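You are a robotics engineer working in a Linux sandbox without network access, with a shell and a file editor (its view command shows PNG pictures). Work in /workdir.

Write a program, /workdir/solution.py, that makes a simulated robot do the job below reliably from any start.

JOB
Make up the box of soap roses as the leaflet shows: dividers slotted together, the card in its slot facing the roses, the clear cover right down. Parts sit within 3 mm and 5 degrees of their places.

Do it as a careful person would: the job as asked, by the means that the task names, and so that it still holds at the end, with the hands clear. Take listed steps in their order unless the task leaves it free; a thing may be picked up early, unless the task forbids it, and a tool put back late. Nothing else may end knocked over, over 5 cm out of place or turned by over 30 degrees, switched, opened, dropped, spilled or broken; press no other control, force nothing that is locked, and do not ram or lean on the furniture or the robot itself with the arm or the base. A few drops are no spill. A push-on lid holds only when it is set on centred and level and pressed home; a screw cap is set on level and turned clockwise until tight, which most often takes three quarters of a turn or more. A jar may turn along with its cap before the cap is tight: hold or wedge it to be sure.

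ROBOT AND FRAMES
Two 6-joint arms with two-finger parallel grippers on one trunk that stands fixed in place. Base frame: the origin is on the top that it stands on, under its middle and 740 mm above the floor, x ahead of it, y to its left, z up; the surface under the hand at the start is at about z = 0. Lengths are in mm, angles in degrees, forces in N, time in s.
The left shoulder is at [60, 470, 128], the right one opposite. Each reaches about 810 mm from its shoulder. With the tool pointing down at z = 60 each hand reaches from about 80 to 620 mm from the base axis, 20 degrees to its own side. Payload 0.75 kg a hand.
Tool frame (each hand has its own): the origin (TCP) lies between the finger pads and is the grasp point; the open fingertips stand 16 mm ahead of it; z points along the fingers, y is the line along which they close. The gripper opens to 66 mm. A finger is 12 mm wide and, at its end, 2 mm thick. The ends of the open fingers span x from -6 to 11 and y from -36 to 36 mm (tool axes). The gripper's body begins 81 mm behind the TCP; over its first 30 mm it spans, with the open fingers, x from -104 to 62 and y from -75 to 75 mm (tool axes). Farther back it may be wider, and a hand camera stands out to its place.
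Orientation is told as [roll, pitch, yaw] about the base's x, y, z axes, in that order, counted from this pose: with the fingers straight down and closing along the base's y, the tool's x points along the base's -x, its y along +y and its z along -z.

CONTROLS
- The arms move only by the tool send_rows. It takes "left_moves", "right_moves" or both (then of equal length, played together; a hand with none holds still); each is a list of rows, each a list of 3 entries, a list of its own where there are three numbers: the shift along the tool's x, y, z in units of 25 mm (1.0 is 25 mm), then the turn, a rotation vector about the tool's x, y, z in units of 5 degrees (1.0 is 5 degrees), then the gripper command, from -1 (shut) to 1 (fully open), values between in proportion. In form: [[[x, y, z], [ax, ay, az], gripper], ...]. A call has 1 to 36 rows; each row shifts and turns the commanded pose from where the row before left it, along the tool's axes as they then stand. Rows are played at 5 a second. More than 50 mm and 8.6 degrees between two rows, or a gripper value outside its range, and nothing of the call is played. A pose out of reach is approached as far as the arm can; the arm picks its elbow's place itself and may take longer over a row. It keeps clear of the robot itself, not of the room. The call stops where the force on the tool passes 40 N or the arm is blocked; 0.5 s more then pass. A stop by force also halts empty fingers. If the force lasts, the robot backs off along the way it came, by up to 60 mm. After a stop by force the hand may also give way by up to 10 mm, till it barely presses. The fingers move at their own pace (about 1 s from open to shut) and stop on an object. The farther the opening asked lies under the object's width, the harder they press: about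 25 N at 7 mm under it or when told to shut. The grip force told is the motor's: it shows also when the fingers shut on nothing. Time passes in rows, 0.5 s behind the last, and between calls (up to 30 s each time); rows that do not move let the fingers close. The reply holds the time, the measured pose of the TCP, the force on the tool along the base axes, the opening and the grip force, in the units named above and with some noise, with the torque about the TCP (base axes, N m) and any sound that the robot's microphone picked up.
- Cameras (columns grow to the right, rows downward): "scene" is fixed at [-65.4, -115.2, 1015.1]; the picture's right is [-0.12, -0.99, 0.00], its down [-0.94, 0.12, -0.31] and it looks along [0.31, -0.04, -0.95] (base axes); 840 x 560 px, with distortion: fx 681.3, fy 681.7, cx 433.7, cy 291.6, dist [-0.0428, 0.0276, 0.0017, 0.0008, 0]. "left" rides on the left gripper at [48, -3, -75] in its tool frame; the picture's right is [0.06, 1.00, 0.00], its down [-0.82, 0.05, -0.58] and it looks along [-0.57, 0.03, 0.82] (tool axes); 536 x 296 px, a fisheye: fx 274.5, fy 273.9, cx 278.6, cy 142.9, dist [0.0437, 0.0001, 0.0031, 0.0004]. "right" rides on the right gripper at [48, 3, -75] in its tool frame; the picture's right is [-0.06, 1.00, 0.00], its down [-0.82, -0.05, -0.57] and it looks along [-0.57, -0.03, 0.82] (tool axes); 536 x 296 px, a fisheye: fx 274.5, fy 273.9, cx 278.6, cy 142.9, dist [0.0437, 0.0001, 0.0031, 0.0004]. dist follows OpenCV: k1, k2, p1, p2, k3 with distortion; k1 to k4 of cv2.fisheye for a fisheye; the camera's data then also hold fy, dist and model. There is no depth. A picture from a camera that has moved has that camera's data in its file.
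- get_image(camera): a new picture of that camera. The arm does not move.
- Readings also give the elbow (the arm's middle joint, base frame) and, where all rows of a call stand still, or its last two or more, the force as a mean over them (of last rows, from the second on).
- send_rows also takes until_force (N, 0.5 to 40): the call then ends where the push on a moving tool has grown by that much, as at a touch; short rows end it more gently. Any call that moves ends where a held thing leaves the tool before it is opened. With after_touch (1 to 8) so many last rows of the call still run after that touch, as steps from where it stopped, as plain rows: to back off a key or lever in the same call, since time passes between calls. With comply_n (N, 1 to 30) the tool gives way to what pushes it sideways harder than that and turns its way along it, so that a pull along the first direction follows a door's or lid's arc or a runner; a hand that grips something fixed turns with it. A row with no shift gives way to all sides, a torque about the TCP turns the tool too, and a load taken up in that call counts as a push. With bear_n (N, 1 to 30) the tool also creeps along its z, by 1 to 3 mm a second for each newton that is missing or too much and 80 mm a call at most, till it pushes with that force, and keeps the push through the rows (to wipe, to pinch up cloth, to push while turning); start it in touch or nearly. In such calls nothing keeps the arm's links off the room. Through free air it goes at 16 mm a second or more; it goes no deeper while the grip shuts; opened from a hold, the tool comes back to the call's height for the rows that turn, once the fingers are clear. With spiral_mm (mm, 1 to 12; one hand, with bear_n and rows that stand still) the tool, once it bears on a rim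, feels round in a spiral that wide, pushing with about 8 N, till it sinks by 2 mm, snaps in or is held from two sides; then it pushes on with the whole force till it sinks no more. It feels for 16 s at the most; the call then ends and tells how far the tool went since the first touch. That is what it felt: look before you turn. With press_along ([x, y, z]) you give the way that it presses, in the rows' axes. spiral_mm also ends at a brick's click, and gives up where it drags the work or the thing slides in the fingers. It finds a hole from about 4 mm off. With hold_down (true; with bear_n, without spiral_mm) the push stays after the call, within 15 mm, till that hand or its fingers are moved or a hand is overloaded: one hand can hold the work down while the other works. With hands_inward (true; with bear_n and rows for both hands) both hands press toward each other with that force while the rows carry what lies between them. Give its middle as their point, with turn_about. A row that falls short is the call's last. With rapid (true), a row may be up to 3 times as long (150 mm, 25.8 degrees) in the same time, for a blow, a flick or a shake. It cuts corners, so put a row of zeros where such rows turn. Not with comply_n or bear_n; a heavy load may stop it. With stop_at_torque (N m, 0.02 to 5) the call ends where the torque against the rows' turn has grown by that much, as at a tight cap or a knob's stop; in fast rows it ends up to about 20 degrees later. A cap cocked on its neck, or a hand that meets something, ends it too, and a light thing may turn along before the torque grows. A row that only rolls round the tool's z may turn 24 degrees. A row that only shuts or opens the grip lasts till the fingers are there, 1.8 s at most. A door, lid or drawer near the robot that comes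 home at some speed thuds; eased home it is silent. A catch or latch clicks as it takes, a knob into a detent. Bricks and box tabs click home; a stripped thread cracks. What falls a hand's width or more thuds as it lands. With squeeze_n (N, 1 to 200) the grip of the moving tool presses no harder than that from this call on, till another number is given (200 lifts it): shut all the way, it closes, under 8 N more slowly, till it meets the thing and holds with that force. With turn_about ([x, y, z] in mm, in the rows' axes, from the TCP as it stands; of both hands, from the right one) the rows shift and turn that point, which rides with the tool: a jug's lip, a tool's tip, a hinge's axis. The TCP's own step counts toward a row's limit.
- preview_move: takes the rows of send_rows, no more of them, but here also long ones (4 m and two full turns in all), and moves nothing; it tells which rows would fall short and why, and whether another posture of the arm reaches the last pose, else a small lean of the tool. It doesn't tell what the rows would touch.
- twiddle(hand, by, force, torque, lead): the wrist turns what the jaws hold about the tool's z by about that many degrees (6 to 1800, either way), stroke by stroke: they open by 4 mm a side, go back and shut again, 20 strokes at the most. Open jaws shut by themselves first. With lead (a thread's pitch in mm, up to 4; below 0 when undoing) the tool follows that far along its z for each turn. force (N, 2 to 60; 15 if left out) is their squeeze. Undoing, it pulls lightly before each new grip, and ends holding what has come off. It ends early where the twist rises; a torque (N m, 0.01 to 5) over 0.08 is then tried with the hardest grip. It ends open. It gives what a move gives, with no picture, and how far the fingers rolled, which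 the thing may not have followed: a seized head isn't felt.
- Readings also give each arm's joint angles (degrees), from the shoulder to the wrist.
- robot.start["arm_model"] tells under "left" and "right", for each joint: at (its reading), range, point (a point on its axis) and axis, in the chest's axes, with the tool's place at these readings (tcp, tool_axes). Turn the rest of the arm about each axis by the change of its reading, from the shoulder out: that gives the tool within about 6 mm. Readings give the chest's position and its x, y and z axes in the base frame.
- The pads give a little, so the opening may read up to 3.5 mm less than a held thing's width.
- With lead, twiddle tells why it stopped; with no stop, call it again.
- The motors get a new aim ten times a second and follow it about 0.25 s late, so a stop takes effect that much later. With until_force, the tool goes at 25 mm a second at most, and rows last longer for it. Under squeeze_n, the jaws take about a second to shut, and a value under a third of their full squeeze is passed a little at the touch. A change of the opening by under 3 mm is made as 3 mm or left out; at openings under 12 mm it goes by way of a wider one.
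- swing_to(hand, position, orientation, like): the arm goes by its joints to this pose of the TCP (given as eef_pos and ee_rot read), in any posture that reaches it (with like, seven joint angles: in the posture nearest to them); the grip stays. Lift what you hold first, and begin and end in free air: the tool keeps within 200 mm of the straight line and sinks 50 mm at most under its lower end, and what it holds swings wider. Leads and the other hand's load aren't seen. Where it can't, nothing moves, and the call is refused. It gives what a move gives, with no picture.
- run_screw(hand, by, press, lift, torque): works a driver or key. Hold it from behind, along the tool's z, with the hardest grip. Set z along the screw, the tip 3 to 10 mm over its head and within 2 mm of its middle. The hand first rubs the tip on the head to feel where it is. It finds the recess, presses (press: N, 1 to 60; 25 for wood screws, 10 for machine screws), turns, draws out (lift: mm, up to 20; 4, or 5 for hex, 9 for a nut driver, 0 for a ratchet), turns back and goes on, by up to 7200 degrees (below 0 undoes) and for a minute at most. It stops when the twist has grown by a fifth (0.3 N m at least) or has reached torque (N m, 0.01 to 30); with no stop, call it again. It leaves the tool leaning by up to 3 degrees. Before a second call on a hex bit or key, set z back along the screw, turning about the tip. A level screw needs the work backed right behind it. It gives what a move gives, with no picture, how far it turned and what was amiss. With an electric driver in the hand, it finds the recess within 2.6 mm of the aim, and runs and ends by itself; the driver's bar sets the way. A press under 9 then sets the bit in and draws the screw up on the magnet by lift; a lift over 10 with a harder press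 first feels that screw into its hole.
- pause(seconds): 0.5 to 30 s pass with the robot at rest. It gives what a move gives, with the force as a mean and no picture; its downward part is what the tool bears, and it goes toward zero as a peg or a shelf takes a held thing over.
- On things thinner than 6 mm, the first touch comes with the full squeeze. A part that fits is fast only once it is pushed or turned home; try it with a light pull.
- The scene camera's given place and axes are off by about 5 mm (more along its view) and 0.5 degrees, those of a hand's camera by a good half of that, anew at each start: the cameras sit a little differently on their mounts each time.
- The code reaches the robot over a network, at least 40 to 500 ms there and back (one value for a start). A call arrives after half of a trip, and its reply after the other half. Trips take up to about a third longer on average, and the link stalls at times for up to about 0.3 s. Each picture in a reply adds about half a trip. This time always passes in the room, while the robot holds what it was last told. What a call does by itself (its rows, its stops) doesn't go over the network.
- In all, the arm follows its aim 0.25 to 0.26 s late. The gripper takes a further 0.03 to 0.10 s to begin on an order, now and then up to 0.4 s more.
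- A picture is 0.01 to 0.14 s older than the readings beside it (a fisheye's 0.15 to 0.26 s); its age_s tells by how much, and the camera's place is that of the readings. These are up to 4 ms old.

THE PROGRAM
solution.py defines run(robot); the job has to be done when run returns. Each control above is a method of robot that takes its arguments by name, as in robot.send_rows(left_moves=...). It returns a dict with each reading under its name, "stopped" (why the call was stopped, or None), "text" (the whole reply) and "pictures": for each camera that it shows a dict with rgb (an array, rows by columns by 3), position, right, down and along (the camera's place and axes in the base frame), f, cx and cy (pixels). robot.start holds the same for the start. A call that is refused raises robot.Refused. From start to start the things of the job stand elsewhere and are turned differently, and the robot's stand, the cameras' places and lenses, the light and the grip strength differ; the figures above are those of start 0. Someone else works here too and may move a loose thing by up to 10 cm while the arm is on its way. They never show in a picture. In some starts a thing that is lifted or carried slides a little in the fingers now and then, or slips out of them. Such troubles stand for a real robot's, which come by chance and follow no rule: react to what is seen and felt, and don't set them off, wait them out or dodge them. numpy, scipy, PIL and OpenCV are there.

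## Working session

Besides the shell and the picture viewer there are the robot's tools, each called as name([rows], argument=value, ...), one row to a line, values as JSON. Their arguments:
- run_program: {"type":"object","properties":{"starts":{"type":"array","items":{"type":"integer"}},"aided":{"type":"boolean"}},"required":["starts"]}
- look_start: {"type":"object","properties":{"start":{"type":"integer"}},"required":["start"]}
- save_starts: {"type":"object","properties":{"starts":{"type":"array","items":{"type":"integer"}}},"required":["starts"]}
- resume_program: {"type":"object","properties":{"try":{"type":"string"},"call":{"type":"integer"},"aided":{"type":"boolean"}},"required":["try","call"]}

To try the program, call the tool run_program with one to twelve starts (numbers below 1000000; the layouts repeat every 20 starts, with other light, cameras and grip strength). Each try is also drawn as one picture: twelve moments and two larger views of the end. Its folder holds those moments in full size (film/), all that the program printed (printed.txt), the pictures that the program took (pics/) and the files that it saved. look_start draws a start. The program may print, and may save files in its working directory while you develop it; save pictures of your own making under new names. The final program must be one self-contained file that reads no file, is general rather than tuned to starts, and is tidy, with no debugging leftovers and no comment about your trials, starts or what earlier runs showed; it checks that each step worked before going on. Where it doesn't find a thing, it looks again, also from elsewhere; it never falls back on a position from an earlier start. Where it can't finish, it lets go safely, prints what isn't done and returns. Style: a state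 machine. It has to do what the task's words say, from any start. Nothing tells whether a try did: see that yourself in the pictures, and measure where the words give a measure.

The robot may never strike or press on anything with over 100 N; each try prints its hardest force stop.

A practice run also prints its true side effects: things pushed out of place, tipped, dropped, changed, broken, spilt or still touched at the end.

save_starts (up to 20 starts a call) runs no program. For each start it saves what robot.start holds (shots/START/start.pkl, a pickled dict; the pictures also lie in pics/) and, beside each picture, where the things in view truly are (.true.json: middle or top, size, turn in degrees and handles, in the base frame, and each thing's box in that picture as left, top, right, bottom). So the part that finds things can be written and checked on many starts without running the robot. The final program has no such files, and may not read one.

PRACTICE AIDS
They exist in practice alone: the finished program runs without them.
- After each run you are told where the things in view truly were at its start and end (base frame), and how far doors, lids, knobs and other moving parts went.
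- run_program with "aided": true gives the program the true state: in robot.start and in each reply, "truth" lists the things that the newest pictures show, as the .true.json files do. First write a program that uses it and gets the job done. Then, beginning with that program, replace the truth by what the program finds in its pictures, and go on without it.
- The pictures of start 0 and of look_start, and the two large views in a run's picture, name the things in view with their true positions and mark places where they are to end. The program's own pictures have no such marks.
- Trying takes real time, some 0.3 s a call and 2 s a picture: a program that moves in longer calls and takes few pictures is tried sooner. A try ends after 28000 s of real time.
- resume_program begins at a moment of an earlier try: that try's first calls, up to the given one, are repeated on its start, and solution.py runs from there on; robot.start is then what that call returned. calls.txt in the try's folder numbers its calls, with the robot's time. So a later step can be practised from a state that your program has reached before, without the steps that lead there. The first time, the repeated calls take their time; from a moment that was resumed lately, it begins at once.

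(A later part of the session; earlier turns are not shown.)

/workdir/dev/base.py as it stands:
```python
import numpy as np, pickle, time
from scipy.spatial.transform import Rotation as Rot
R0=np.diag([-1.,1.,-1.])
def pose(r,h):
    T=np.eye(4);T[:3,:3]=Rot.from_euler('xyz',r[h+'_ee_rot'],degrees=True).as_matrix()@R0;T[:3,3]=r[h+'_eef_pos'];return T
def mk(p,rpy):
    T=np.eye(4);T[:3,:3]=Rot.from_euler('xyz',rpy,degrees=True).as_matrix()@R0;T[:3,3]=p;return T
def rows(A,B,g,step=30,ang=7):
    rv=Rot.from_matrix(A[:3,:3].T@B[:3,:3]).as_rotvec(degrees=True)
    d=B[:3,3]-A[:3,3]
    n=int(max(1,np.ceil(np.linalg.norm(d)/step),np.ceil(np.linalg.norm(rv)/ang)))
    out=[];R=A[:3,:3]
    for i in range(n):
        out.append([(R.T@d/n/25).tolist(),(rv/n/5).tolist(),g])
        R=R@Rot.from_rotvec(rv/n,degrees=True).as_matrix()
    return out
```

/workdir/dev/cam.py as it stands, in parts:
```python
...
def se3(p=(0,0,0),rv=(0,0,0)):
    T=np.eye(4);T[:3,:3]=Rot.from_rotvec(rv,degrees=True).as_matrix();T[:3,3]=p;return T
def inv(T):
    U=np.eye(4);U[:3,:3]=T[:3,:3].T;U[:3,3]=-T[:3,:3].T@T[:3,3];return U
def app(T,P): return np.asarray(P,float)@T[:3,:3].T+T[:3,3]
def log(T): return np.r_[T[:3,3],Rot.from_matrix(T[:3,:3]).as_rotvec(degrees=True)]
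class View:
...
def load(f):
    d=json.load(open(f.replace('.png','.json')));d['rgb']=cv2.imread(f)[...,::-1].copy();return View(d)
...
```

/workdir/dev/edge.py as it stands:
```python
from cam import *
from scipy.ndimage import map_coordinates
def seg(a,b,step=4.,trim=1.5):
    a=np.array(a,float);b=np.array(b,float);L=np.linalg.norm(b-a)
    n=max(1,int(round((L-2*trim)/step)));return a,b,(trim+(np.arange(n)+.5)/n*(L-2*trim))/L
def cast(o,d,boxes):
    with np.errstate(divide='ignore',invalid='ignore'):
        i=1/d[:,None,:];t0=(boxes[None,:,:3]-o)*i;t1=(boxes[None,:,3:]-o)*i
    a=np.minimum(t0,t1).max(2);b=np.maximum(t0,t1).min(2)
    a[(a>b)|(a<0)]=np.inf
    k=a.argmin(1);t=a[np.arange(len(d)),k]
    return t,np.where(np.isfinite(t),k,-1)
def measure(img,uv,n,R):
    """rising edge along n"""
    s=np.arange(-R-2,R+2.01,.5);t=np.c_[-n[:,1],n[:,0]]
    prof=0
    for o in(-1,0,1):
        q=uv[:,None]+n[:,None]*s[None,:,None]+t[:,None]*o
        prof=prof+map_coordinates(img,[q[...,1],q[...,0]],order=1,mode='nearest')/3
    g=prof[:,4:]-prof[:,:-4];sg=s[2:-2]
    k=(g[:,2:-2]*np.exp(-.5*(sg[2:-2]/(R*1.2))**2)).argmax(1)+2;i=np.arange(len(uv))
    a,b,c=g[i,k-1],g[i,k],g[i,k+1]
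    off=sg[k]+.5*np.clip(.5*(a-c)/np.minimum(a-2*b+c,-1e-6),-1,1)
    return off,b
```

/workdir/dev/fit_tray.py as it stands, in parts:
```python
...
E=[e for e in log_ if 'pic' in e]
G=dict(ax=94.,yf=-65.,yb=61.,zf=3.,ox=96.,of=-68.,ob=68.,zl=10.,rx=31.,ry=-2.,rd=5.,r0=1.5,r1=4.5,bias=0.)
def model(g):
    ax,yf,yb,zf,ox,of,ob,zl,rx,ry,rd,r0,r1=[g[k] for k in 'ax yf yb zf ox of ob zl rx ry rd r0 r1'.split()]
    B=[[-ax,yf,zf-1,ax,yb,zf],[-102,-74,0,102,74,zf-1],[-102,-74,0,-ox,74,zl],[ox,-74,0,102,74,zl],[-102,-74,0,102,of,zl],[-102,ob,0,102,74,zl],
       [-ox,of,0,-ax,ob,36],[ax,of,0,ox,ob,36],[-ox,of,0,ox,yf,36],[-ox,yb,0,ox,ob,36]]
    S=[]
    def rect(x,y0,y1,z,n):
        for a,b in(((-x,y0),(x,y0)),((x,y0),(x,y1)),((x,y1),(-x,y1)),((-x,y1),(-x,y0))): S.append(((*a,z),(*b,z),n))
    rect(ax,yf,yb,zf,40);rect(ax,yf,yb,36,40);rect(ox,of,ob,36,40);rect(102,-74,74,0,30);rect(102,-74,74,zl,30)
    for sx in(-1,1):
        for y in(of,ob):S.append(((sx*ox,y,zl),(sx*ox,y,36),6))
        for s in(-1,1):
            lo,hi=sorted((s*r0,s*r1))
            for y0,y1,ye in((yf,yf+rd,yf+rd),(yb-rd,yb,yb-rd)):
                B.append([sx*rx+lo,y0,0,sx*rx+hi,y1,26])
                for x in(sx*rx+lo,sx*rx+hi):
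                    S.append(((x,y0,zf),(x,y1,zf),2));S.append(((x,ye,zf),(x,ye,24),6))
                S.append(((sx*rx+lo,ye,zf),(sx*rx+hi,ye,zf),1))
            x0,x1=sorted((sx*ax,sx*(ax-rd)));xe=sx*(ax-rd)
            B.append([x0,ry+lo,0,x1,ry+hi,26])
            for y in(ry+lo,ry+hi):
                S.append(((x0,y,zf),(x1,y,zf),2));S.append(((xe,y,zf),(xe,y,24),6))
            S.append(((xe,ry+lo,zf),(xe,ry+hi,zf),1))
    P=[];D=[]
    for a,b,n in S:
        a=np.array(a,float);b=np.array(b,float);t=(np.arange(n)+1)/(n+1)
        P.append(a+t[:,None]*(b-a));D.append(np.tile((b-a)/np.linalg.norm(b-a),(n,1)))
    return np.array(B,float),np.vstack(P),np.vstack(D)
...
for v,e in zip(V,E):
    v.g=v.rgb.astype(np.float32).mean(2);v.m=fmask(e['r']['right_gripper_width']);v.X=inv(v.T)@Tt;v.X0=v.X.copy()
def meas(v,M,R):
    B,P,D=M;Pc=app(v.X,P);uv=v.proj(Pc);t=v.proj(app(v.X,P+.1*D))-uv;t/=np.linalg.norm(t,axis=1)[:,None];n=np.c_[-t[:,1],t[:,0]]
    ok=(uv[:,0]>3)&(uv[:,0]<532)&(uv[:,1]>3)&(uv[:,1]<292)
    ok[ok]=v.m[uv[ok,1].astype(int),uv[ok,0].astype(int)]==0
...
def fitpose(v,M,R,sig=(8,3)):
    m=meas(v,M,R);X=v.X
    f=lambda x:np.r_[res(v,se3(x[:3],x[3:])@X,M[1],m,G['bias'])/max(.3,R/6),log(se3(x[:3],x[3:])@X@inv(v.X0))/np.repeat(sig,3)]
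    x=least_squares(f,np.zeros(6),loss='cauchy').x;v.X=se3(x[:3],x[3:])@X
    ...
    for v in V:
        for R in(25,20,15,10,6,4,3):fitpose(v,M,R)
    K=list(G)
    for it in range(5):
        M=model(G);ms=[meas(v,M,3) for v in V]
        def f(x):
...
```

View /workdir/dev/a.png

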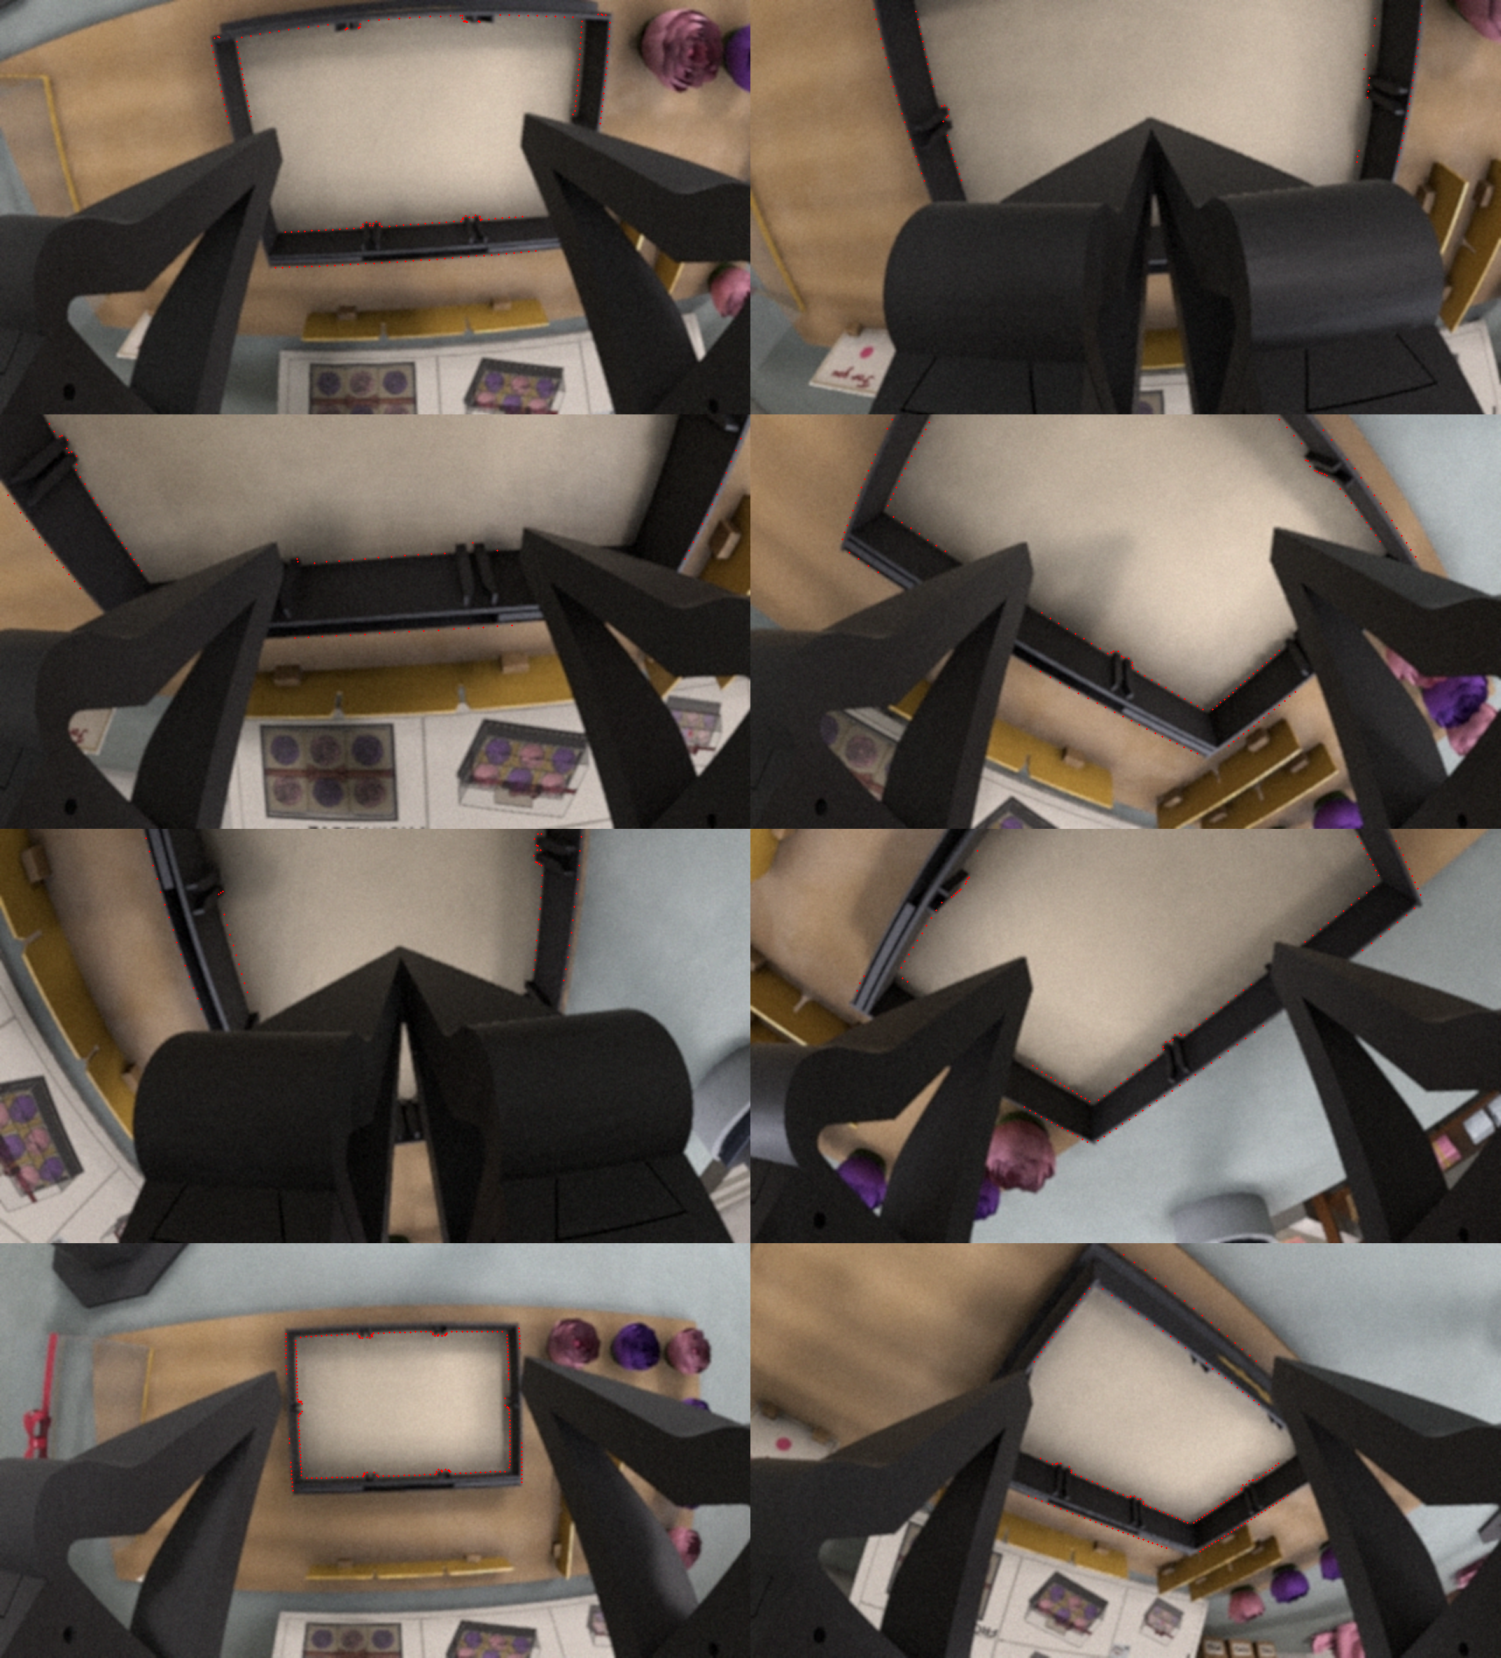

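```bash
cd /workdir; cat > dev/kin.py <<'E'
from cam import *
J=[0,1,3,4,5,6]
class Kin:
    def __init__(s,st,h):
        m=st['arm_model'][h];s.q0=np.array(m['at'])[J];s.p=np.array(m['point'])[J]+st['chest position'];a=np.array(m['axis'])[J];s.a=a/np.linalg.norm(a,axis=1)[:,None]
        s.T0=np.eye(4);s.T0[:3,:3]=Rot.from_matrix(np.array(m['tool_axes']).T).as_matrix();s.T0[:3,3]=np.array(m['tcp'])+st['chest position']
    def fk(s,q,full=False):
        T=np.eye(4);A=[];P=[]
        for a,p,d in zip(s.a,s.p,np.asarray(q)-s.q0):
            A.append(T[:3,:3]@a);P.append(app(T,p))
            U=se3(rv=a*d);U[:3,3]=p-U[:3,:3]@p;T=T@U
        T=T@s.T0
        return (T,np.array(A),np.array(P)) if full else T
    def ik(s,T,q):
        q=np.array(q,float)
        for _ in range(30):
            U,A,P=s.fk(q,True)
            e=np.r_[T[:3,3]-U[:3,3],Rot.from_matrix(T[:3,:3]@U[:3,:3].T).as_rotvec(degrees=True)]
            Jm=np.r_[np.radians(np.cross(A,U[:3,3]-P)).T,A.T]
            d=np.linalg.solve(Jm,e);q+=d*min(1,15/max(abs(d).max(),1e-9))
            if abs(d).max()<1e-5:break
        return q
E
python3 - <<'E'
import sys;sys.path.insert(0,'dev')
from kin import *
from base import pose
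import pickle
np.set_printoptions(precision=2,suppress=True,linewidth=200)
st,L=pickle.load(open('runs/004_start0/log.pkl','rb'))
k=Kin(st,'right')
for e in L[1:]:
    r=e['r'];q=np.array(r['right_joint angles'])[J];T=pose(r,'right')
    qi=k.ik(T,q);qc=k.ik(e['cmd'],q)
    print(qi-q,'cmd-q',qc-qi,r['right_force'],log(inv(T)@View(e['pic']).T))
for s in range(20):
    d=pickle.load(open(f'shots/{s}/start.pkl','rb'))
    print(s,*[(log(inv(pose(d,h))@View(d['pictures'][h]).T),d['pictures'][h]['f'],d['pictures'][h]['cx'],d['pictures'][h]['cy']) for h in('left','right')],d['arm_model']['right']['point'][1],d['chest position'])
E
```

```text
[ 0.04  0.01  0.03 -0.01 -0.03 -0.07] cmd-q [ 0.16 -0.38  0.02  0.15 -0.03  0.22] [6.0, 8.9, 1.1] [ 47.52   3.36 -74.74 -26.8  -28.59  90.25]
[ 0.03  0.02 -0.02  0.03  0.09 -0.02] cmd-q [ 0.18 -0.29 -0.03  0.   -0.04  0.18] [5.7, 8.7, 1.1] [ 47.66   3.31 -74.75 -26.86 -28.59  90.18]
[ 0.07  0.01 -0.04  0.03  0.02  0.01] cmd-q [ 0.14 -0.28 -0.01  0.   -0.07  0.14] [1.8, 3.6, -2.0] [ 47.46   3.11 -74.65 -26.85 -28.57  90.18]
[ 0.07  0.   -0.06  0.03  0.04  0.11] cmd-q [ 0.14 -0.27  0.    0.   -0.09  0.14] [-0.4, 0.7, -3.8] [ 47.36   2.91 -74.75 -26.85 -28.57  90.17]
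[ 0.07 -0.   -0.07  0.03  0.06  0.11] cmd-q [ 0.14 -0.27  0.02  0.   -0.11  0.14] [0.5, -0.6, -2.2] [ 47.46   2.91 -74.75 -26.85 -28.57  90.17]
[ 0.01  0.03 -0.03  0.06 -0.04  0.04] cmd-q [-0.2   0.39  0.49 -0.03 -0.52 -0.18] [0.9, 0.6, 3.0] [ 47.74   3.09 -74.75 -26.81 -28.63  90.13]
[-0.03 -0.06  0.05 -0.01 -0.01  0.04] cmd-q [ 0.09  0.56 -0.6  -0.21  0.21  0.13] [-8.9, -7.7, -0.4] [ 47.46   3.19 -74.55 -26.75 -28.58  90.24]
[ 0.01  0.09 -0.11 -0.03  0.12  0.01] cmd-q [-0.05  0.19 -0.12  0.09 -0.4   0.21] [-7.7, -8.3, -0.1] [ 47.59   2.84 -74.67 -26.87 -28.58  90.21]
[ 0.01 -0.02  0.08  0.04 -0.15 -0.03] cmd-q [-0.02 -0.94  0.48 -0.28 -0.38  0.41] [9.4, 8.6, -1.6] [ 47.74   3.38 -74.8  -26.74 -28.56  90.17]
[-0.04 -0.02 -0.07  0.04  0.01 -0.1 ] cmd-q [ 0.22 -0.83  0.39 -0.23 -0.32  0.32] [6.6, 10.0, -1.1] [ 48.16   3.01 -74.91 -26.81 -28.62  90.18]
[-0.01 -0.03 -0.08  0.03 -0.02 -0.06] cmd-q [ 0.1  -0.82  0.59 -0.22 -0.13  0.32] [4.1, 8.8, -3.9] [ 48.06   2.96 -74.96 -26.81 -28.56  90.16]
[-0.01 -0.    0.    0.05  0.05  0.07] cmd-q [-0.17  0.52 -0.44  0.06  0.32 -0.3 ] [-5.1, -8.0, -1.2] [ 47.64   3.24 -74.73 -26.78 -28.51  90.15]
[ 0.03 -0.04 -0.05 -0.02  0.06 -0.01] cmd-q [-0.1   0.15  0.02 -0.02 -0.31  0.01] [-1.9, -3.0, 1.3] [ 47.43   3.11 -74.61 -26.82 -28.51  90.23]
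[ 0.04 -0.07  0.06  0.03 -0.05 -0.03] cmd-q [ 0.3   0.22 -0.28 -0.11  0.12  0.21] [-6.4, -10.1, -0.1] [ 46.97   2.87 -74.83 -26.84 -28.47  90.25]
[-0.02  0.02  0.03 -0.07  0.05  0.03] cmd-q [-0.16 -0.82  0.53  0.52 -0.51 -0.46] [7.5, 8.2, -2.9] [ 47.78   2.98 -74.83 -26.8  -28.49  90.23]
[ 0.06 -0.01 -0.06 -0.04  0.06 -0.06] cmd-q [ 0.13  0.31 -0.04 -0.07 -0.19 -0.02] [-5.7, -11.0, -2.9] [ 47.41   3.33 -74.51 -26.81 -28.48  90.27]
[-0.06 -0.03  0.03 -0.04  0.   -0.  ] cmd-q [-0.12 -0.97  0.68  0.19 -0.51 -0.29] [7.3, 8.9, -1.4] [ 47.09   2.79 -74.9  -26.92 -28.44  90.23]
[-0.05  0.05 -0.02  0.05  0.04 -0.07] cmd-q [-0.04 -0.76  0.33  0.01 -0.07 -0.14] [6.6, 8.5, -0.3] [ 47.51   2.64 -74.93 -26.89 -28.47  90.28]
[ 0.06 -0.02  0.    0.03 -0.02  0.  ] cmd-q [ 0.44 -0.06  0.69  0.12 -0.22  0.48] [2.3, 3.6, 4.2] [ 47.59   2.69 -74.77 -26.9  -28.46  90.26]
[ 0.05  0.04  0.01 -0.02  0.01  0.04] cmd-q [ 0.07  0.53 -0.32  0.09  0.    0.05] [-6.3, -7.2, -2.6] [ 47.16   2.77 -75.04 -26.89 -28.5   90.27]
[ 0.01 -0.06  0.03 -0.05 -0.03 -0.02] cmd-q [ 0.12 -0.79  0.32  0.02 -0.03  0.41] [7.4, 8.3, 0.5] [ 47.21   3.04 -74.86 -26.86 -28.5   90.25]
[ 0.01  0.01 -0.08  0.08  0.02  0.04] cmd-q [ 0.1  -0.65  0.21 -0.05  0.02  0.12] [8.2, 8.7, -0.3] [ 47.89   2.91 -75.07 -26.85 -28.59  90.17]
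[-0.    0.07 -0.08  0.01  0.09 -0.01] cmd-q [ 0.1  -0.62  0.23 -0.17 -0.19  0.76] [1.8, 3.2, -1.9] [ 47.9    2.83 -74.65 -26.91 -28.59  90.22]
[ 0.05 -0.02 -0.   -0.04 -0.03  0.02] cmd-q [ 0.09  0.24 -0.18  0.06 -0.14  0.17] [-2.8, -5.0, 0.6] [ 48.06   2.68 -74.88 -26.89 -28.63  90.18]
[ 0.08  0.09 -0.06  0.02  0.03  0.08] cmd-q [-0.1  -0.66  0.42 -0.09 -0.26  0.24] [6.3, 7.6, -1.5] [ 47.59   2.53 -74.77 -26.91 -28.57  90.21]
[-0.    0.03 -0.13  0.04  0.02 -0.02] cmd-q [-0.07  0.39 -0.56 -0.    0.16  0.28] [-7.2, -5.8, -5.3] [ 47.61   2.45 -74.89 -26.91 -28.57  90.26]
[ 0.01 -0.03  0.12  0.03 -0.03 -0.05] cmd-q [ 0.31  0.33 -0.28 -0.07  0.17 -0.03] [-8.8, -7.7, -6.1] [ 47.59   3.2  -74.92 -26.78 -28.63  90.18]
[-0.   -0.09  0.06 -0.01 -0.04  0.03] cmd-q [ 0.18  0.09  0.15  0.22 -0.12  0.12] [-4.7, -5.3, -2.4] [ 47.25   3.23 -74.99 -26.81 -28.5   90.23]
[ 0.05  0.   -0.06  0.02  0.03  0.09] cmd-q [ 0.23  0.02  0.17  0.04 -0.3   0.11] [5.1, 6.3, 2.5] [ 47.79   3.08 -74.81 -26.83 -28.51  90.16]
[-0.03 -0.04  0.02 -0.03  0.03 -0.09] cmd-q [ 0.13  0.4  -0.52  0.42  0.28 -0.36] [-0.9, -7.7, 0.3] [ 47.97   3.21 -74.99 -26.76 -28.61  90.2 ]
0 (array([ 47.55,  -2.12, -75.72, -27.99, -26.51,  83.57]), 274.5, 278.6, 142.9) (array([ 47.3 ,   2.96, -74.81, -26.75, -28.55,  90.15]), 274.5, 278.6, 142.9) [60.0, -470.0, 0.0] [0.1, -0.1, 128.0]
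1 (array([ 47.62,  -3.09, -75.66, -28.09, -26.41,  83.66]), 274.5, 278.6, 142.9) (array([ 47.74,   2.62, -75.03, -26.86, -28.42,  90.19]), 274.5, 278.6, 142.9) [60.0, -470.0, 0.0] [-0.1, -0.1, 127.9]
2 (array([ 48.15,  -2.54, -75.62, -28.02, -26.41,  83.56]), 274.5, 278.6, 142.9) (array([ 47.54,   2.79, -74.64, -26.9 , -28.4 ,  90.14]), 274.5, 278.6, 142.9) [60.0, -470.0, 0.0] [0.1, 0.1, 128.1]
3 (array([ 47.62,  -2.39, -75.44, -28.17, -26.5 ,  83.61]), 274.5, 278.6, 142.9) (array([ 47.94,   3.09, -74.64, -26.99, -28.59,  90.14]), 274.5, 278.6, 142.9) [60.0, -470.0, 0.0] [-0.1, -0.1, 128.2]
4 (array([ 47.9 ,  -3.16, -75.46, -28.04, -26.41,  83.65]), 274.5, 278.6, 142.9) (array([ 47.67,   2.63, -74.94, -26.86, -28.58,  90.27]), 274.5, 278.6, 142.9) [60.0, -470.0, 0.0] [0.1, 0.2, 128.0]
5 (array([ 47.35,  -3.24, -75.73, -27.99, -26.48,  83.7 ]), 274.5, 278.6, 142.9) (array([ 47.46,   2.77, -74.93, -26.92, -28.51,  90.21]), 274.5, 278.6, 142.9) [60.0, -470.0, 0.0] [-0.1, -0.2, 128.0]
6 (array([ 47.85,  -3.14, -75.73, -28.07, -26.39,  83.71]), 274.5, 278.6, 142.9) (array([ 47.64,   2.69, -75.01, -26.91, -28.55,  90.25]), 274.5, 278.6, 142.9) [60.0, -470.0, 0.0] [-0.1, -0.1, 128.1]
7 (array([ 48.08,  -2.51, -75.54, -28.13, -26.57,  83.65]), 274.5, 278.6, 142.9) (array([ 48.07,   2.83, -74.84, -26.97, -28.7 ,  90.23]), 274.5, 278.6, 142.9) [60.0, -470.0, 0.0] [0.1, 0.1, 127.9]
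8 (array([ 47.15,  -3.52, -75.46, -28.06, -26.41,  83.78]), 274.5, 278.6, 142.9) (array([ 47.24,   2.89, -74.95, -26.85, -28.53,  90.29]), 274.5, 278.6, 142.9) [60.0, -470.0, 0.0] [-0.0, -0.0, 127.9]
9 (array([ 47.07,  -2.99, -75.56, -28.13, -26.45,  83.69]), 274.5, 278.6, 142.9) (array([ 47.67,   2.62, -74.95, -26.96, -28.5 ,  90.2 ]), 274.5, 278.6, 142.9) [60.0, -470.0, 0.0] [-0.0, -0.0, 128.1]
10 (array([ 47.01,  -2.64, -75.15, -28.12, -26.42,  83.57]), 274.5, 278.6, 142.9) (array([ 47.47,   3.15, -74.55, -26.9 , -28.55,  90.17]), 274.5, 278.6, 142.9) [60.0, -470.0, 0.0] [-0.1, -0.1, 128.0]
11 (array([ 47.14,  -3.39, -75.65, -28.05, -26.36,  83.62]), 274.5, 278.6, 142.9) (array([ 47.17,   2.93, -74.85, -26.89, -28.49,  90.23]), 274.5, 278.6, 142.9) [60.0, -470.0, 0.0] [-0.1, -0.0, 127.9]
12 (array([ 47.17,  -3.42, -75.76, -28.03, -26.52,  83.6 ]), 274.5, 278.6, 142.9) (array([ 47.53,   3.03, -74.73, -26.79, -28.59,  90.21]), 274.5, 278.6, 142.9) [60.0, -470.0, 0.0] [0.2, 0.0, 128.0]
13 (array([ 48.25,  -2.44, -75.72, -28.17, -26.36,  83.71]), 274.5, 278.6, 142.9) (array([ 47.63,   2.63, -74.86, -26.96, -28.49,  90.29]), 274.5, 278.6, 142.9) [60.0, -470.0, 0.0] [-0.1, -0.0, 128.1]
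14 (array([ 48.25,  -2.86, -75.32, -28.15, -26.49,  83.66]), 274.5, 278.6, 142.9) (array([ 47.77,   2.73, -74.74, -26.96, -28.52,  90.17]), 274.5, 278.6, 142.9) [60.0, -470.0, 0.0] [-0.0, -0.1, 127.9]
15 (array([ 48.18,  -2.54, -75.54, -28.05, -26.45,  83.7 ]), 274.5, 278.6, 142.9) (array([ 47.61,   2.75, -74.91, -26.82, -28.5 ,  90.27]), 274.5, 278.6, 142.9) [60.0, -470.0, 0.0] [-0.0, 0.1, 127.7]
16 (array([ 47.61,  -3.4 , -75.56, -28.1 , -26.46,  83.6 ]), 274.5, 278.6, 142.9) (array([ 47.34,   2.9 , -74.94, -26.89, -28.59,  90.15]), 274.5, 278.6, 142.9) [60.0, -470.0, 0.0] [-0.1, -0.0, 128.0]
17 (array([ 48.28,  -3.14, -75.74, -28.13, -26.53,  83.71]), 274.5, 278.6, 142.9) (array([ 47.67,   2.53, -74.74, -26.97, -28.6 ,  90.3 ]), 274.5, 278.6, 142.9) [60.0, -470.0, 0.0] [-0.1, -0.0, 128.1]
18 (array([ 47.18,  -3.34, -75.76, -27.99, -26.56,  83.53]), 274.5, 278.6, 142.9) (array([ 47.66,   2.94, -74.74, -26.76, -28.62,  90.09]), 274.5, 278.6, 142.9) [60.0, -470.0, 0.0] [0.1, -0.3, 128.0]
19 (array([ 47.15,  -2.54, -75.53, -27.99, -26.52,  83.65]), 274.5, 278.6, 142.9) (array([ 47.37,   3.05, -74.45, -26.74, -28.52,  90.23]), 274.5, 278.6, 142.9) [60.0, -470.0, 0.0] [0.1, 0.2, 127.8]
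```

```bash
cd /workdir; python3 - <<'E'
s=open('dev/fit_tray.py').read()
s=s.replace("G=dict(ax=94.,yf=-65.,yb=61.,zf=3.,ox=96.,of=-68.,ob=68.,zl=10.,rx=31.,ry=-2.,rd=5.,r0=1.5,r1=4.5,bias=0.)","G=dict(ax=94.,yf=-66.5,yb=59.5,zf=6.,ox=96.5,of=-68.5,ob=68.,zl=9.,rx=31.4,ry=-3.5,rd=4.5,r0=1.5,r1=4.5,bias=0.,lx=102.,lf=-74.,lb=74.,z0=0.)")
s=s.replace("ax,yf,yb,zf,ox,of,ob,zl,rx,ry,rd,r0,r1=[g[k] for k in 'ax yf yb zf ox of ob zl rx ry rd r0 r1'.split()]","ax,yf,yb,zf,ox,of,ob,zl,rx,ry,rd,r0,r1,lx,lf,lb,z0=[g[k] for k in 'ax yf yb zf ox of ob zl rx ry rd r0 r1 lx lf lb z0'.split()];ax=94.;yf=-66.5")
s=s.replace("[-102,-74,0,102,74,zf-1],[-102,-74,0,-ox,74,zl],[ox,-74,0,102,74,zl],[-102,-74,0,102,of,zl],[-102,ob,0,102,74,zl]","[-lx,lf,z0,lx,lb,zf-1],[-lx,lf,z0,-ox,lb,zl],[ox,lf,z0,lx,lb,zl],[-lx,lf,z0,lx,of,zl],[-lx,ob,z0,lx,lb,zl]")
s=s.replace("rect(102,-74,74,0,30);rect(102,-74,74,zl,30)","rect(lx,lf,lb,z0,30);rect(lx,lf,lb,zl,30)")
s=s.replace("v.X0=v.X.copy()","v.X0=v.X.copy()\nfrom base import pose\nfor v,e in zip(V,E):\n    p=np.array(e['r']['right_eef_pos']);C=se3(p+[0,-6,5])@se3(rv=[1,4.6,-1.8])@se3(-p);v.X=inv(C@v.T)@Tt;v.X0=v.X.copy()")
s=s.replace("for R in(25,20,15,10,6,4,3):fitpose(v,M,R)","for R in(15,10,10,6,6,4,3,3):fitpose(v,M,R,(3,1))")
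s=s.replace("ms=[meas(v,M,3) for v in V]","[fitpose(v,M,R,(3,1)) for v in V for R in(6,3)];ms=[meas(v,M,3) for v in V]")
s=s.replace("range(5):","range(7):")
open('dev/fit_tray.py','w').write(s)
E
time python3 dev/fit_tray.py
```

```text
{'ax': 94.0, 'yf': -66.5, 'yb': 59.51, 'zf': 6.07, 'ox': 97.27, 'of': -69.31, 'ob': 68.45, 'zl': 6.0, 'rx': 31.9, 'ry': -3.35, 'rd': 3.61, 'r0': 0.67, 'r1': 5.65, 'bias': -1.17, 'lx': 143.83, 'lf': -76.11, 'lb': 74.0, 'z0': 1.23}
{'ax': 94.0, 'yf': -66.5, 'yb': 59.51, 'zf': 8.35, 'ox': 97.17, 'of': -67.94, 'ob': 67.54, 'zl': 3.11, 'rx': 31.56, 'ry': -3.35, 'rd': 3.81, 'r0': 1.23, 'r1': 5.19, 'bias': -0.58, 'lx': 148.9, 'lf': -75.32, 'lb': 71.67, 'z0': 1.84}
{'ax': 94.0, 'yf': -66.5, 'yb': 59.63, 'zf': 9.94, 'ox': 96.08, 'of': -67.73, 'ob': 67.24, 'zl': 1.45, 'rx': 31.4, 'ry': -3.37, 'rd': 3.92, 'r0': 1.42, 'r1': 4.88, 'bias': -0.19, 'lx': 148.97, 'lf': -74.27, 'lb': 71.67, 'z0': 0.77}
{'ax': 94.0, 'yf': -66.5, 'yb': 59.57, 'zf': 10.27, 'ox': 94.88, 'of': -67.84, 'ob': 67.33, 'zl': 1.47, 'rx': 31.44, 'ry': -3.42, 'rd': 3.91, 'r0': 1.42, 'r1': 4.89, 'bias': -0.21, 'lx': 149.01, 'lf': -74.18, 'lb': 71.67, 'z0': 0.83}
{'ax': 94.0, 'yf': -66.5, 'yb': 59.58, 'zf': 10.3, 'ox': 94.97, 'of': -67.9, 'ob': 67.36, 'zl': 1.42, 'rx': 31.45, 'ry': -3.44, 'rd': 3.9, 'r0': 1.41, 'r1': 4.91, 'bias': -0.22, 'lx': 149.06, 'lf': -74.16, 'lb': 71.67, 'z0': 0.69}
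{'ax': 94.0, 'yf': -66.5, 'yb': 59.59, 'zf': 10.33, 'ox': 94.99, 'of': -67.91, 'ob': 67.39, 'zl': 1.37, 'rx': 31.44, 'ry': -3.42, 'rd': 3.91, 'r0': 1.42, 'r1': 4.9, 'bias': -0.21, 'lx': 149.1, 'lf': -74.15, 'lb': 71.67, 'z0': 0.68}
{'ax': 94.0, 'yf': -66.5, 'yb': 59.57, 'zf': 10.33, 'ox': 95.03, 'of': -67.94, 'ob': 67.38, 'zl': 1.34, 'rx': 31.45, 'ry': -3.45, 'rd': 3.9, 'r0': 1.41, 'r1': 4.91, 'bias': -0.23, 'lx': 149.15, 'lf': -74.17, 'lb': 71.67, 'z0': 0.65}
196 0.16 [  6.1 -12.2   9.1] [ 0.89  4.96 -1.61] [56.2, 3.1, 0.0, 103.7, -0.1, 73.6, 56.2]
164 0.16 [  6.1 -12.    9.2] [ 0.86  4.93 -1.66] [56.2, 3.0, 0.0, 103.8, 0.0, 73.5, 56.2]
116 0.22 [ 14.2 -16.9  16.5] [ 2.66  7.52 -2.18] [56.2, 3.0, 0.0, 103.8, 0.0, 73.6, 56.2]
118 0.2 [  3.8 -20.6  13.7] [ 3.49  4.38 -1.64] [56.2, 3.0, 0.0, 103.8, 0.0, 73.6, 56.1]
115 0.23 [  4.7 -21.8  14.1] [ 3.82  4.58 -1.71] [56.2, 3.0, 0.0, 103.8, 0.0, 73.6, 56.1]
51 0.1 [  3.9 -12.1  12.8] [ 2.01  4.4  -1.86] [52.1, 10.1, 0.0, 105.2, 0.0, 64.4, 52.0]
51 0.11 [  9.5 -10.4  16.2] [ 2.88  4.91 -1.49] [41.6, 23.4, 0.0, 89.3, 13.5, 82.6, 38.0]
103 0.15 [  9.4 -10.7  11.9] [ 2.01  5.17 -1.48] [43.9, 27.5, 0.0, 85.2, 13.8, 82.5, 39.9]
87 0.17 [  4.2 -15.   13.6] [ 3.83  4.03 -1.07] [43.3, 22.3, 0.0, 91.9, 7.4, 74.2, 40.4]
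69 0.45 [ 5.2 -4.9  7. ] [-1.51  3.93 -3.31] [58.0, 14.1, 0.0, 107.9, -22.1, 50.2, 71.1]
132 0.14 [ 11.1 -15.9   3.7] [-0.4   1.89 -4.92] [69.4, 12.5, 0.0, 118.3, -53.8, 48.2, 106.3]
142 0.16 [ 8.  -9.9  7.3] [ 0.84  5.24 -2.18] [52.1, 10.0, 0.0, 106.1, -0.1, 63.5, 7.1]
8 0.04 [ 10.8 -64.5 -36.2] [ 0.55  4.65 -2.19] [52.0, 10.4, 0.0, 105.7, 0.0, 64.1, -38.1]
55 0.39 [ 1.9 -2.3  7.7] [-0.53  2.72 -2.91] [58.8, 25.0, 0.0, 86.9, -5.2, 76.8, -29.5]
90 0.12 [ 9.1 -5.3  4.8] [ 2.07  5.09 -0.9 ] [48.0, 10.2, 0.0, 115.8, 34.1, 36.7, -66.8]
121 0.52 [ -3.6 -35.7  11.5] [ 6.95  1.46 -3.86] [59.8, 24.4, 0.0, 78.5, -9.8, 94.5, -29.2]
142 0.21 [ 3.9 -8.4  2.7] [ 0.57  4.22 -2.24] [52.1, 10.7, 0.0, 104.0, -0.2, 66.1, -87.8]
97 0.39 [ 4.4 -8.6  5.7] [ 1.26  3.77 -2.84] [52.0, 10.4, 0.0, 104.4, -0.1, 65.6, -127.9]
80 0.43 [ 14.8 -23.6   4.9] [ 4.78  7.05 -4.31] [59.2, 10.8, 0.0, 107.7, -0.2, 61.1, -120.8]
135 0.27 [-0.7 -1.3  8.5] [-0.08  2.67 -0.84] [48.0, 10.4, 0.0, 95.1, -0.1, 74.2, -132.0]
138 0.21 [ 6.1 -6.4  6.6] [-0.1   4.97 -1.89] [51.8, 7.9, 0.0, 99.8, 0.0, 72.9, -38.5]
129 0.14 [  6.2 -10.9   8.7] [ 0.97  4.9  -1.75] [51.8, 7.7, 0.0, 100.0, 0.0, 72.8, 51.7]
172 0.16 [  5.8 -10.1   7.9] [ 0.67  4.95 -1.82] [51.8, 7.6, 0.0, 100.0, 0.2, 72.9, 96.1]
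176 0.12 [  3.7 -11.1   5.9] [ 0.54  4.44 -1.53] [55.1, 12.5, 0.0, 92.5, 0.0, 75.1, 145.0]
90 0.1 [ 4.3 -8.4  4.5] [ 0.97  4.53 -2.72] [45.5, 4.7, 0.0, 117.1, 0.1, 58.6, 135.1]
293 0.15 [  3.4 -12.7  10.3] [2.22 3.98 0.61] [39.4, -0.4, 0.0, 90.1, 24.7, 86.4, 98.4]
262 0.16 [  5.9 -16.   11.9] [2.05 4.08 0.63] [42.9, 16.0, 0.0, 67.8, 18.5, 113.6, 48.1]
299 0.21 [  9.4 -11.1   9.1] [ 0.55  5.01 -0.41] [53.2, 22.6, 0.0, 57.8, -3.6, 124.4, -8.1]
166 0.21 [ 8.  -7.1  9.2] [-0.07  5.98 -2.35] [57.2, -20.0, 0.0, 132.9, -4.1, 52.7, 14.3]
147 0.16 [  8.5 -12.1   5.5] [-1.11  3.36 -3.93] [76.5, 0.6, 0.0, 124.8, -25.1, 52.3, 91.8]
real	1m3.673s
user	1m17.892s
sys	0m0.447s
```

```bash
cd /workdir; python3 - <<'E'
import sys;sys.path.insert(0,'dev')
from kin import *
from base import pose
import pickle
from scipy.optimize import least_squares
np.set_printoptions(precision=2,suppress=True,linewidth=200)
st,L=pickle.load(open('runs/004_start0/log.pkl','rb'))
G,X=pickle.load(open('dev/tray_fit.pkl','rb'))
Tt=se3([296,-169,9],[0,0,-90.9])
k=Kin(st,'right');E=[e for e in L if 'pic' in e]
M=se3([47.6,2.9,-74.8],[-26.86,-28.53,90.2])
good=[0,1,7,10,11,14,16,20,21,22,23,24,25,26,27,28,29]
D=[]
for i in good:
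    e=E[i];r=e['r'];q=k.ik(View(e['pic']).T@inv(M),np.array(r['right_joint angles'])[J])
    Tc=Tt@inv(X[i]);qt=k.ik(Tc@inv(M@se3([-2.7,0,0])),q);D.append((q,Tc))
    print(i,q,qt-q,(Tc@inv(M@se3([-2.7,0,0])))[:3,3]-k.fk(q)[:3,3])
def grav(q):
    T,A,P=k.fk(q,True)
    return np.array([np.cross(app(T,[0,0,-90])-p,[0,0,-1])@a for a,p in zip(A,P)])/300
for name in ('off','off+grav','off+grav+base'):
    def f(x):
        out=[]
        for q,Tc in D:
            dq=x[:6]+(x[12:18]*grav(q) if 'grav' in name else 0)
            U=(se3(x[18:21],x[21:24]) if 'base' in name else np.eye(4))@k.fk(q+dq)@M@se3(x[6:9],x[9:12])
            out.append(np.r_[U[:3,3]-Tc[:3,3],log(U@inv(Tc))[3:]*3])
        return np.r_[np.concatenate(out),x[6:9]/3,x[9:12]/.3,x[12:18]/5,x[18:21]/10,x[21:24]/2]
    s=least_squares(f,np.zeros(24),loss='soft_l1');print(name,s.x,np.sqrt((s.fun[:len(D)*6].reshape(-1,6)**2).mean(0)))
E
```

```text
0 [ 56.28   3.2  103.63  -0.14  73.63  56.24] [-3.34 -0.37 -0.42  4.63  3.05 -2.93] [-0.45 -9.53  5.26]
1 [ 56.29   3.09 103.7   -0.02  73.61  56.25] [-3.33 -0.35 -0.46  4.6   3.08 -2.84] [-0.35 -9.43  5.33]
7 [43.92 27.58 85.13 13.73 82.58 39.94] [-2.74  0.49 -1.53  4.32  4.19 -1.98] [ 1.72 -5.37 10.46]
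10 [ 69.46  12.5  118.22 -53.73  48.26 106.26] [-2.93 -0.99  0.23  3.51  1.51 -1.52] [  9.9  -20.6    1.03]
11 [ 52.16  10.03 106.08  -0.11  63.6    7.22] [-3.24  0.22 -1.18  4.94  3.77 -3.06] [ 0.57 -7.98  4.91]
14 [ 47.98  10.21 115.85  33.93  36.76 -66.67] [-3.17  0.39 -1.38  5.38  5.28 -3.28] [ 4.02 -3.66  7.87]
16 [ 52.12  10.73 103.94  -0.25  66.25 -87.72] [-2.43 -0.44 -0.5   3.88  3.21 -1.69] [-2.12 -8.15  5.98]
20 [ 51.85   7.89  99.75  -0.04  72.92 -38.44] [-2.39  0.61 -2.01  3.85  4.68 -1.47] [-1.52 -6.26  6.79]
21 [51.86  7.67 99.91  0.03 72.89 51.8 ] [-3.04  0.05 -0.88  4.48  3.31 -2.49] [-0.26 -8.25  4.93]
22 [51.87  7.67 99.94  0.15 72.98 96.21] [-3.02  0.24 -1.13  4.31  3.62 -2.32] [ 0.09 -8.3   4.89]
23 [ 55.21  12.55  92.36  -0.04  75.22 145.1 ] [-2.68 -0.5  -0.29  3.96  3.05 -2.05] [ -0.7  -10.44   5.74]
24 [ 45.64   4.76 117.09   0.07  58.65 135.29] [-3.02  0.13 -0.91  4.34  3.44 -2.45] [-1.22 -7.1   4.03]
25 [39.42 -0.47 90.06 24.68 86.41 98.47] [-3.1   0.27 -0.96  4.31  3.85 -2.15] [-0.2  -8.06  9.67]
26 [ 42.95  16.05  67.76  18.46 113.69  48.11] [-2.6  -0.08 -0.78  3.8   3.33 -1.84] [ -0.19 -10.07  11.23]
27 [ 53.24  22.62  57.7   -3.6  124.47  -8.  ] [-2.34  0.52 -1.83  3.64  3.91 -1.56] [-0.47 -8.8   8.86]
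28 [ 57.32 -20.01 132.85  -4.12  52.75  14.43] [-4.88  0.83 -2.23  6.49  4.83 -5.16] [ 1.51 -6.97  4.55]
29 [ 76.56   0.63 124.73 -25.09  52.5   91.79] [-3.35 -1.05  0.1   4.42  2.21 -2.79] [  5.19 -15.25   1.56]
off [-2.62  0.   -0.78  3.95  3.44 -1.91 -2.91  1.96 -0.06  0.26  0.27  0.19  0.    0.    0.    0.    0.    0.    0.    0.    0.    0.    0.    0.  ] [1.65 1.31 0.93 1.56 1.71 0.63]
off+grav [-2.62 -0.1  -0.77  3.95  3.43 -1.91 -2.91  1.96 -0.08  0.26  0.27  0.19 -0.    0.08  0.   -0.27 -0.02 -0.01  0.    0.    0.    0.    0.    0.  ] [1.66 1.3  0.93 1.57 1.71 0.63]
off+grav+base [-1.43  0.5  -0.97  3.98  3.43 -0.18 -2.89  1.51  0.44  0.18  0.29  0.2   0.   -0.55 -0.22 -0.8  -0.08 -0.01  2.67 -9.67 -0.95 -0.2   0.46  0.55] [0.91 1.05 0.98 0.76 1.06 0.37]
```

```bash
cd /workdir; cat dev/base.py > solution.py; sed 1d dev/kin.py > /tmp/k.py; sed -n '1,7p' dev/cam.py | grep -v '^class' >> solution.py; echo "def app(T,P): return np.asarray(P,float)@T[:3,:3].T+T[:3,3]" >> solution.py; cat /tmp/k.py >> solution.py; cat >> solution.py <<'E'
def run(robot):
    r=robot.start;h='right'
    np.set_printoptions(precision=2,suppress=True,linewidth=200)
    k=Kin(r,h);cmd=pose(r,h);log=[]
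    def go(B,hold=0,**kw):
        nonlocal r,cmd
        r=robot.send_rows(**{h+'_moves':rows(cmd,B,1)+[[[0,0,0],[0,0,0],1]]*hold},**kw);cmd=B
        q=k.ik(pose(r,h),np.array(r[h+'_joint angles'])[J]);qc=k.ik(B,q)
        log.append((r['clock'],qc,q,r[h+'_force']));return q
    q0=go(mk([300,-169,120],[0,0,0]));q0=log[-1][1].copy()
    for i in range(4):go(cmd,3)
    for j,st in((0,.1),(1,.25),(2,.25),(3,.2),(4,.2),(5,.2)):
        for s in (1,2,3,4,5,6,5,4,3,2,1,0,-1,-2,-3,-4,-2,0):
            q=q0.copy();q[j]+=s*st;go(k.fk(q))
    for i in range(3):go(cmd,10)
    pickle.dump(log,open('log.pkl','wb'))
E
```

```text
(no output)
```

run_program(starts=[0])

```text
start 0: the program ran to its end; ended at 98 s after 116 calls; force stops 0; side effects: none; picture: runs/005_start0/film.png
truly, at the start (base frame, mm): gift tray middle [296.0, -169.0, 27.0], turned -91.0 degrees; long divider middle [443.0, -170.0, 23.0], turned -91.0 degrees; short divider middle [400.0, -20.0, 23.0], turned -1.0 degrees; short divider middle [401.0, 30.0, 23.0], turned -1.0 degrees; pink soap rose middle [245.0, -18.0, 30.0], turned -91.0 degrees; purple soap rose middle [246.0, 52.0, 29.0], turned -41.0 degrees; pink soap rose middle [247.0, 122.0, 30.0], turned 9.0 degrees; purple soap rose middle [317.0, 121.0, 29.0], turned 59.0 degrees; pink soap rose middle [452.0, 119.0, 30.0], turned 109.0 degrees; purple soap rose middle [385.0, 120.0, 29.0], turned 159.0 degrees; message card middle [440.0, -385.0, 38.0], turned -91.0 degrees; clear cover middle [304.0, -504.0, 52.0], turned -13.0 degrees; soap rose board middle [338.0, -169.0, 9.0], turned -91.0 degrees; soap rose leaflet middle [598.0, -96.0, 133.0], turned -91.0 degrees; kraft stock box middle [688.0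, 204.0, 23.0], turned -88.0 degrees
truly, at the end (base frame, mm): gift tray middle [296.0, -169.0, 27.0], turned -91.0 degrees; long divider middle [443.0, -170.0, 23.0], turned -91.0 degrees; short divider middle [400.0, -20.0, 23.0], turned -1.0 degrees; short divider middle [401.0, 30.0, 23.0], turned -1.0 degrees; pink soap rose middle [245.0, -18.0, 30.0], turned -91.0 degrees; purple soap rose middle [246.0, 52.0, 29.0], turned -41.0 degrees; pink soap rose middle [247.0, 122.0, 30.0], turned 9.0 degrees; purple soap rose middle [317.0, 121.0, 29.0], turned 59.0 degrees; pink soap rose middle [452.0, 119.0, 30.0], turned 109.0 degrees; purple soap rose middle [385.0, 120.0, 29.0], turned 159.0 degrees; message card middle [440.0, -385.0, 38.0], turned -91.0 degrees; clear cover middle [304.0, -504.0, 52.0], turned -13.0 degrees; soap rose board middle [338.0, -169.0, 9.0], turned -91.0 degrees; soap rose leaflet middle [598.0, -96.0, 133.0], turned -91.0 degrees; kraft stock box middle [688.0, 204.0, 23.0], turned -88.0 degrees
```

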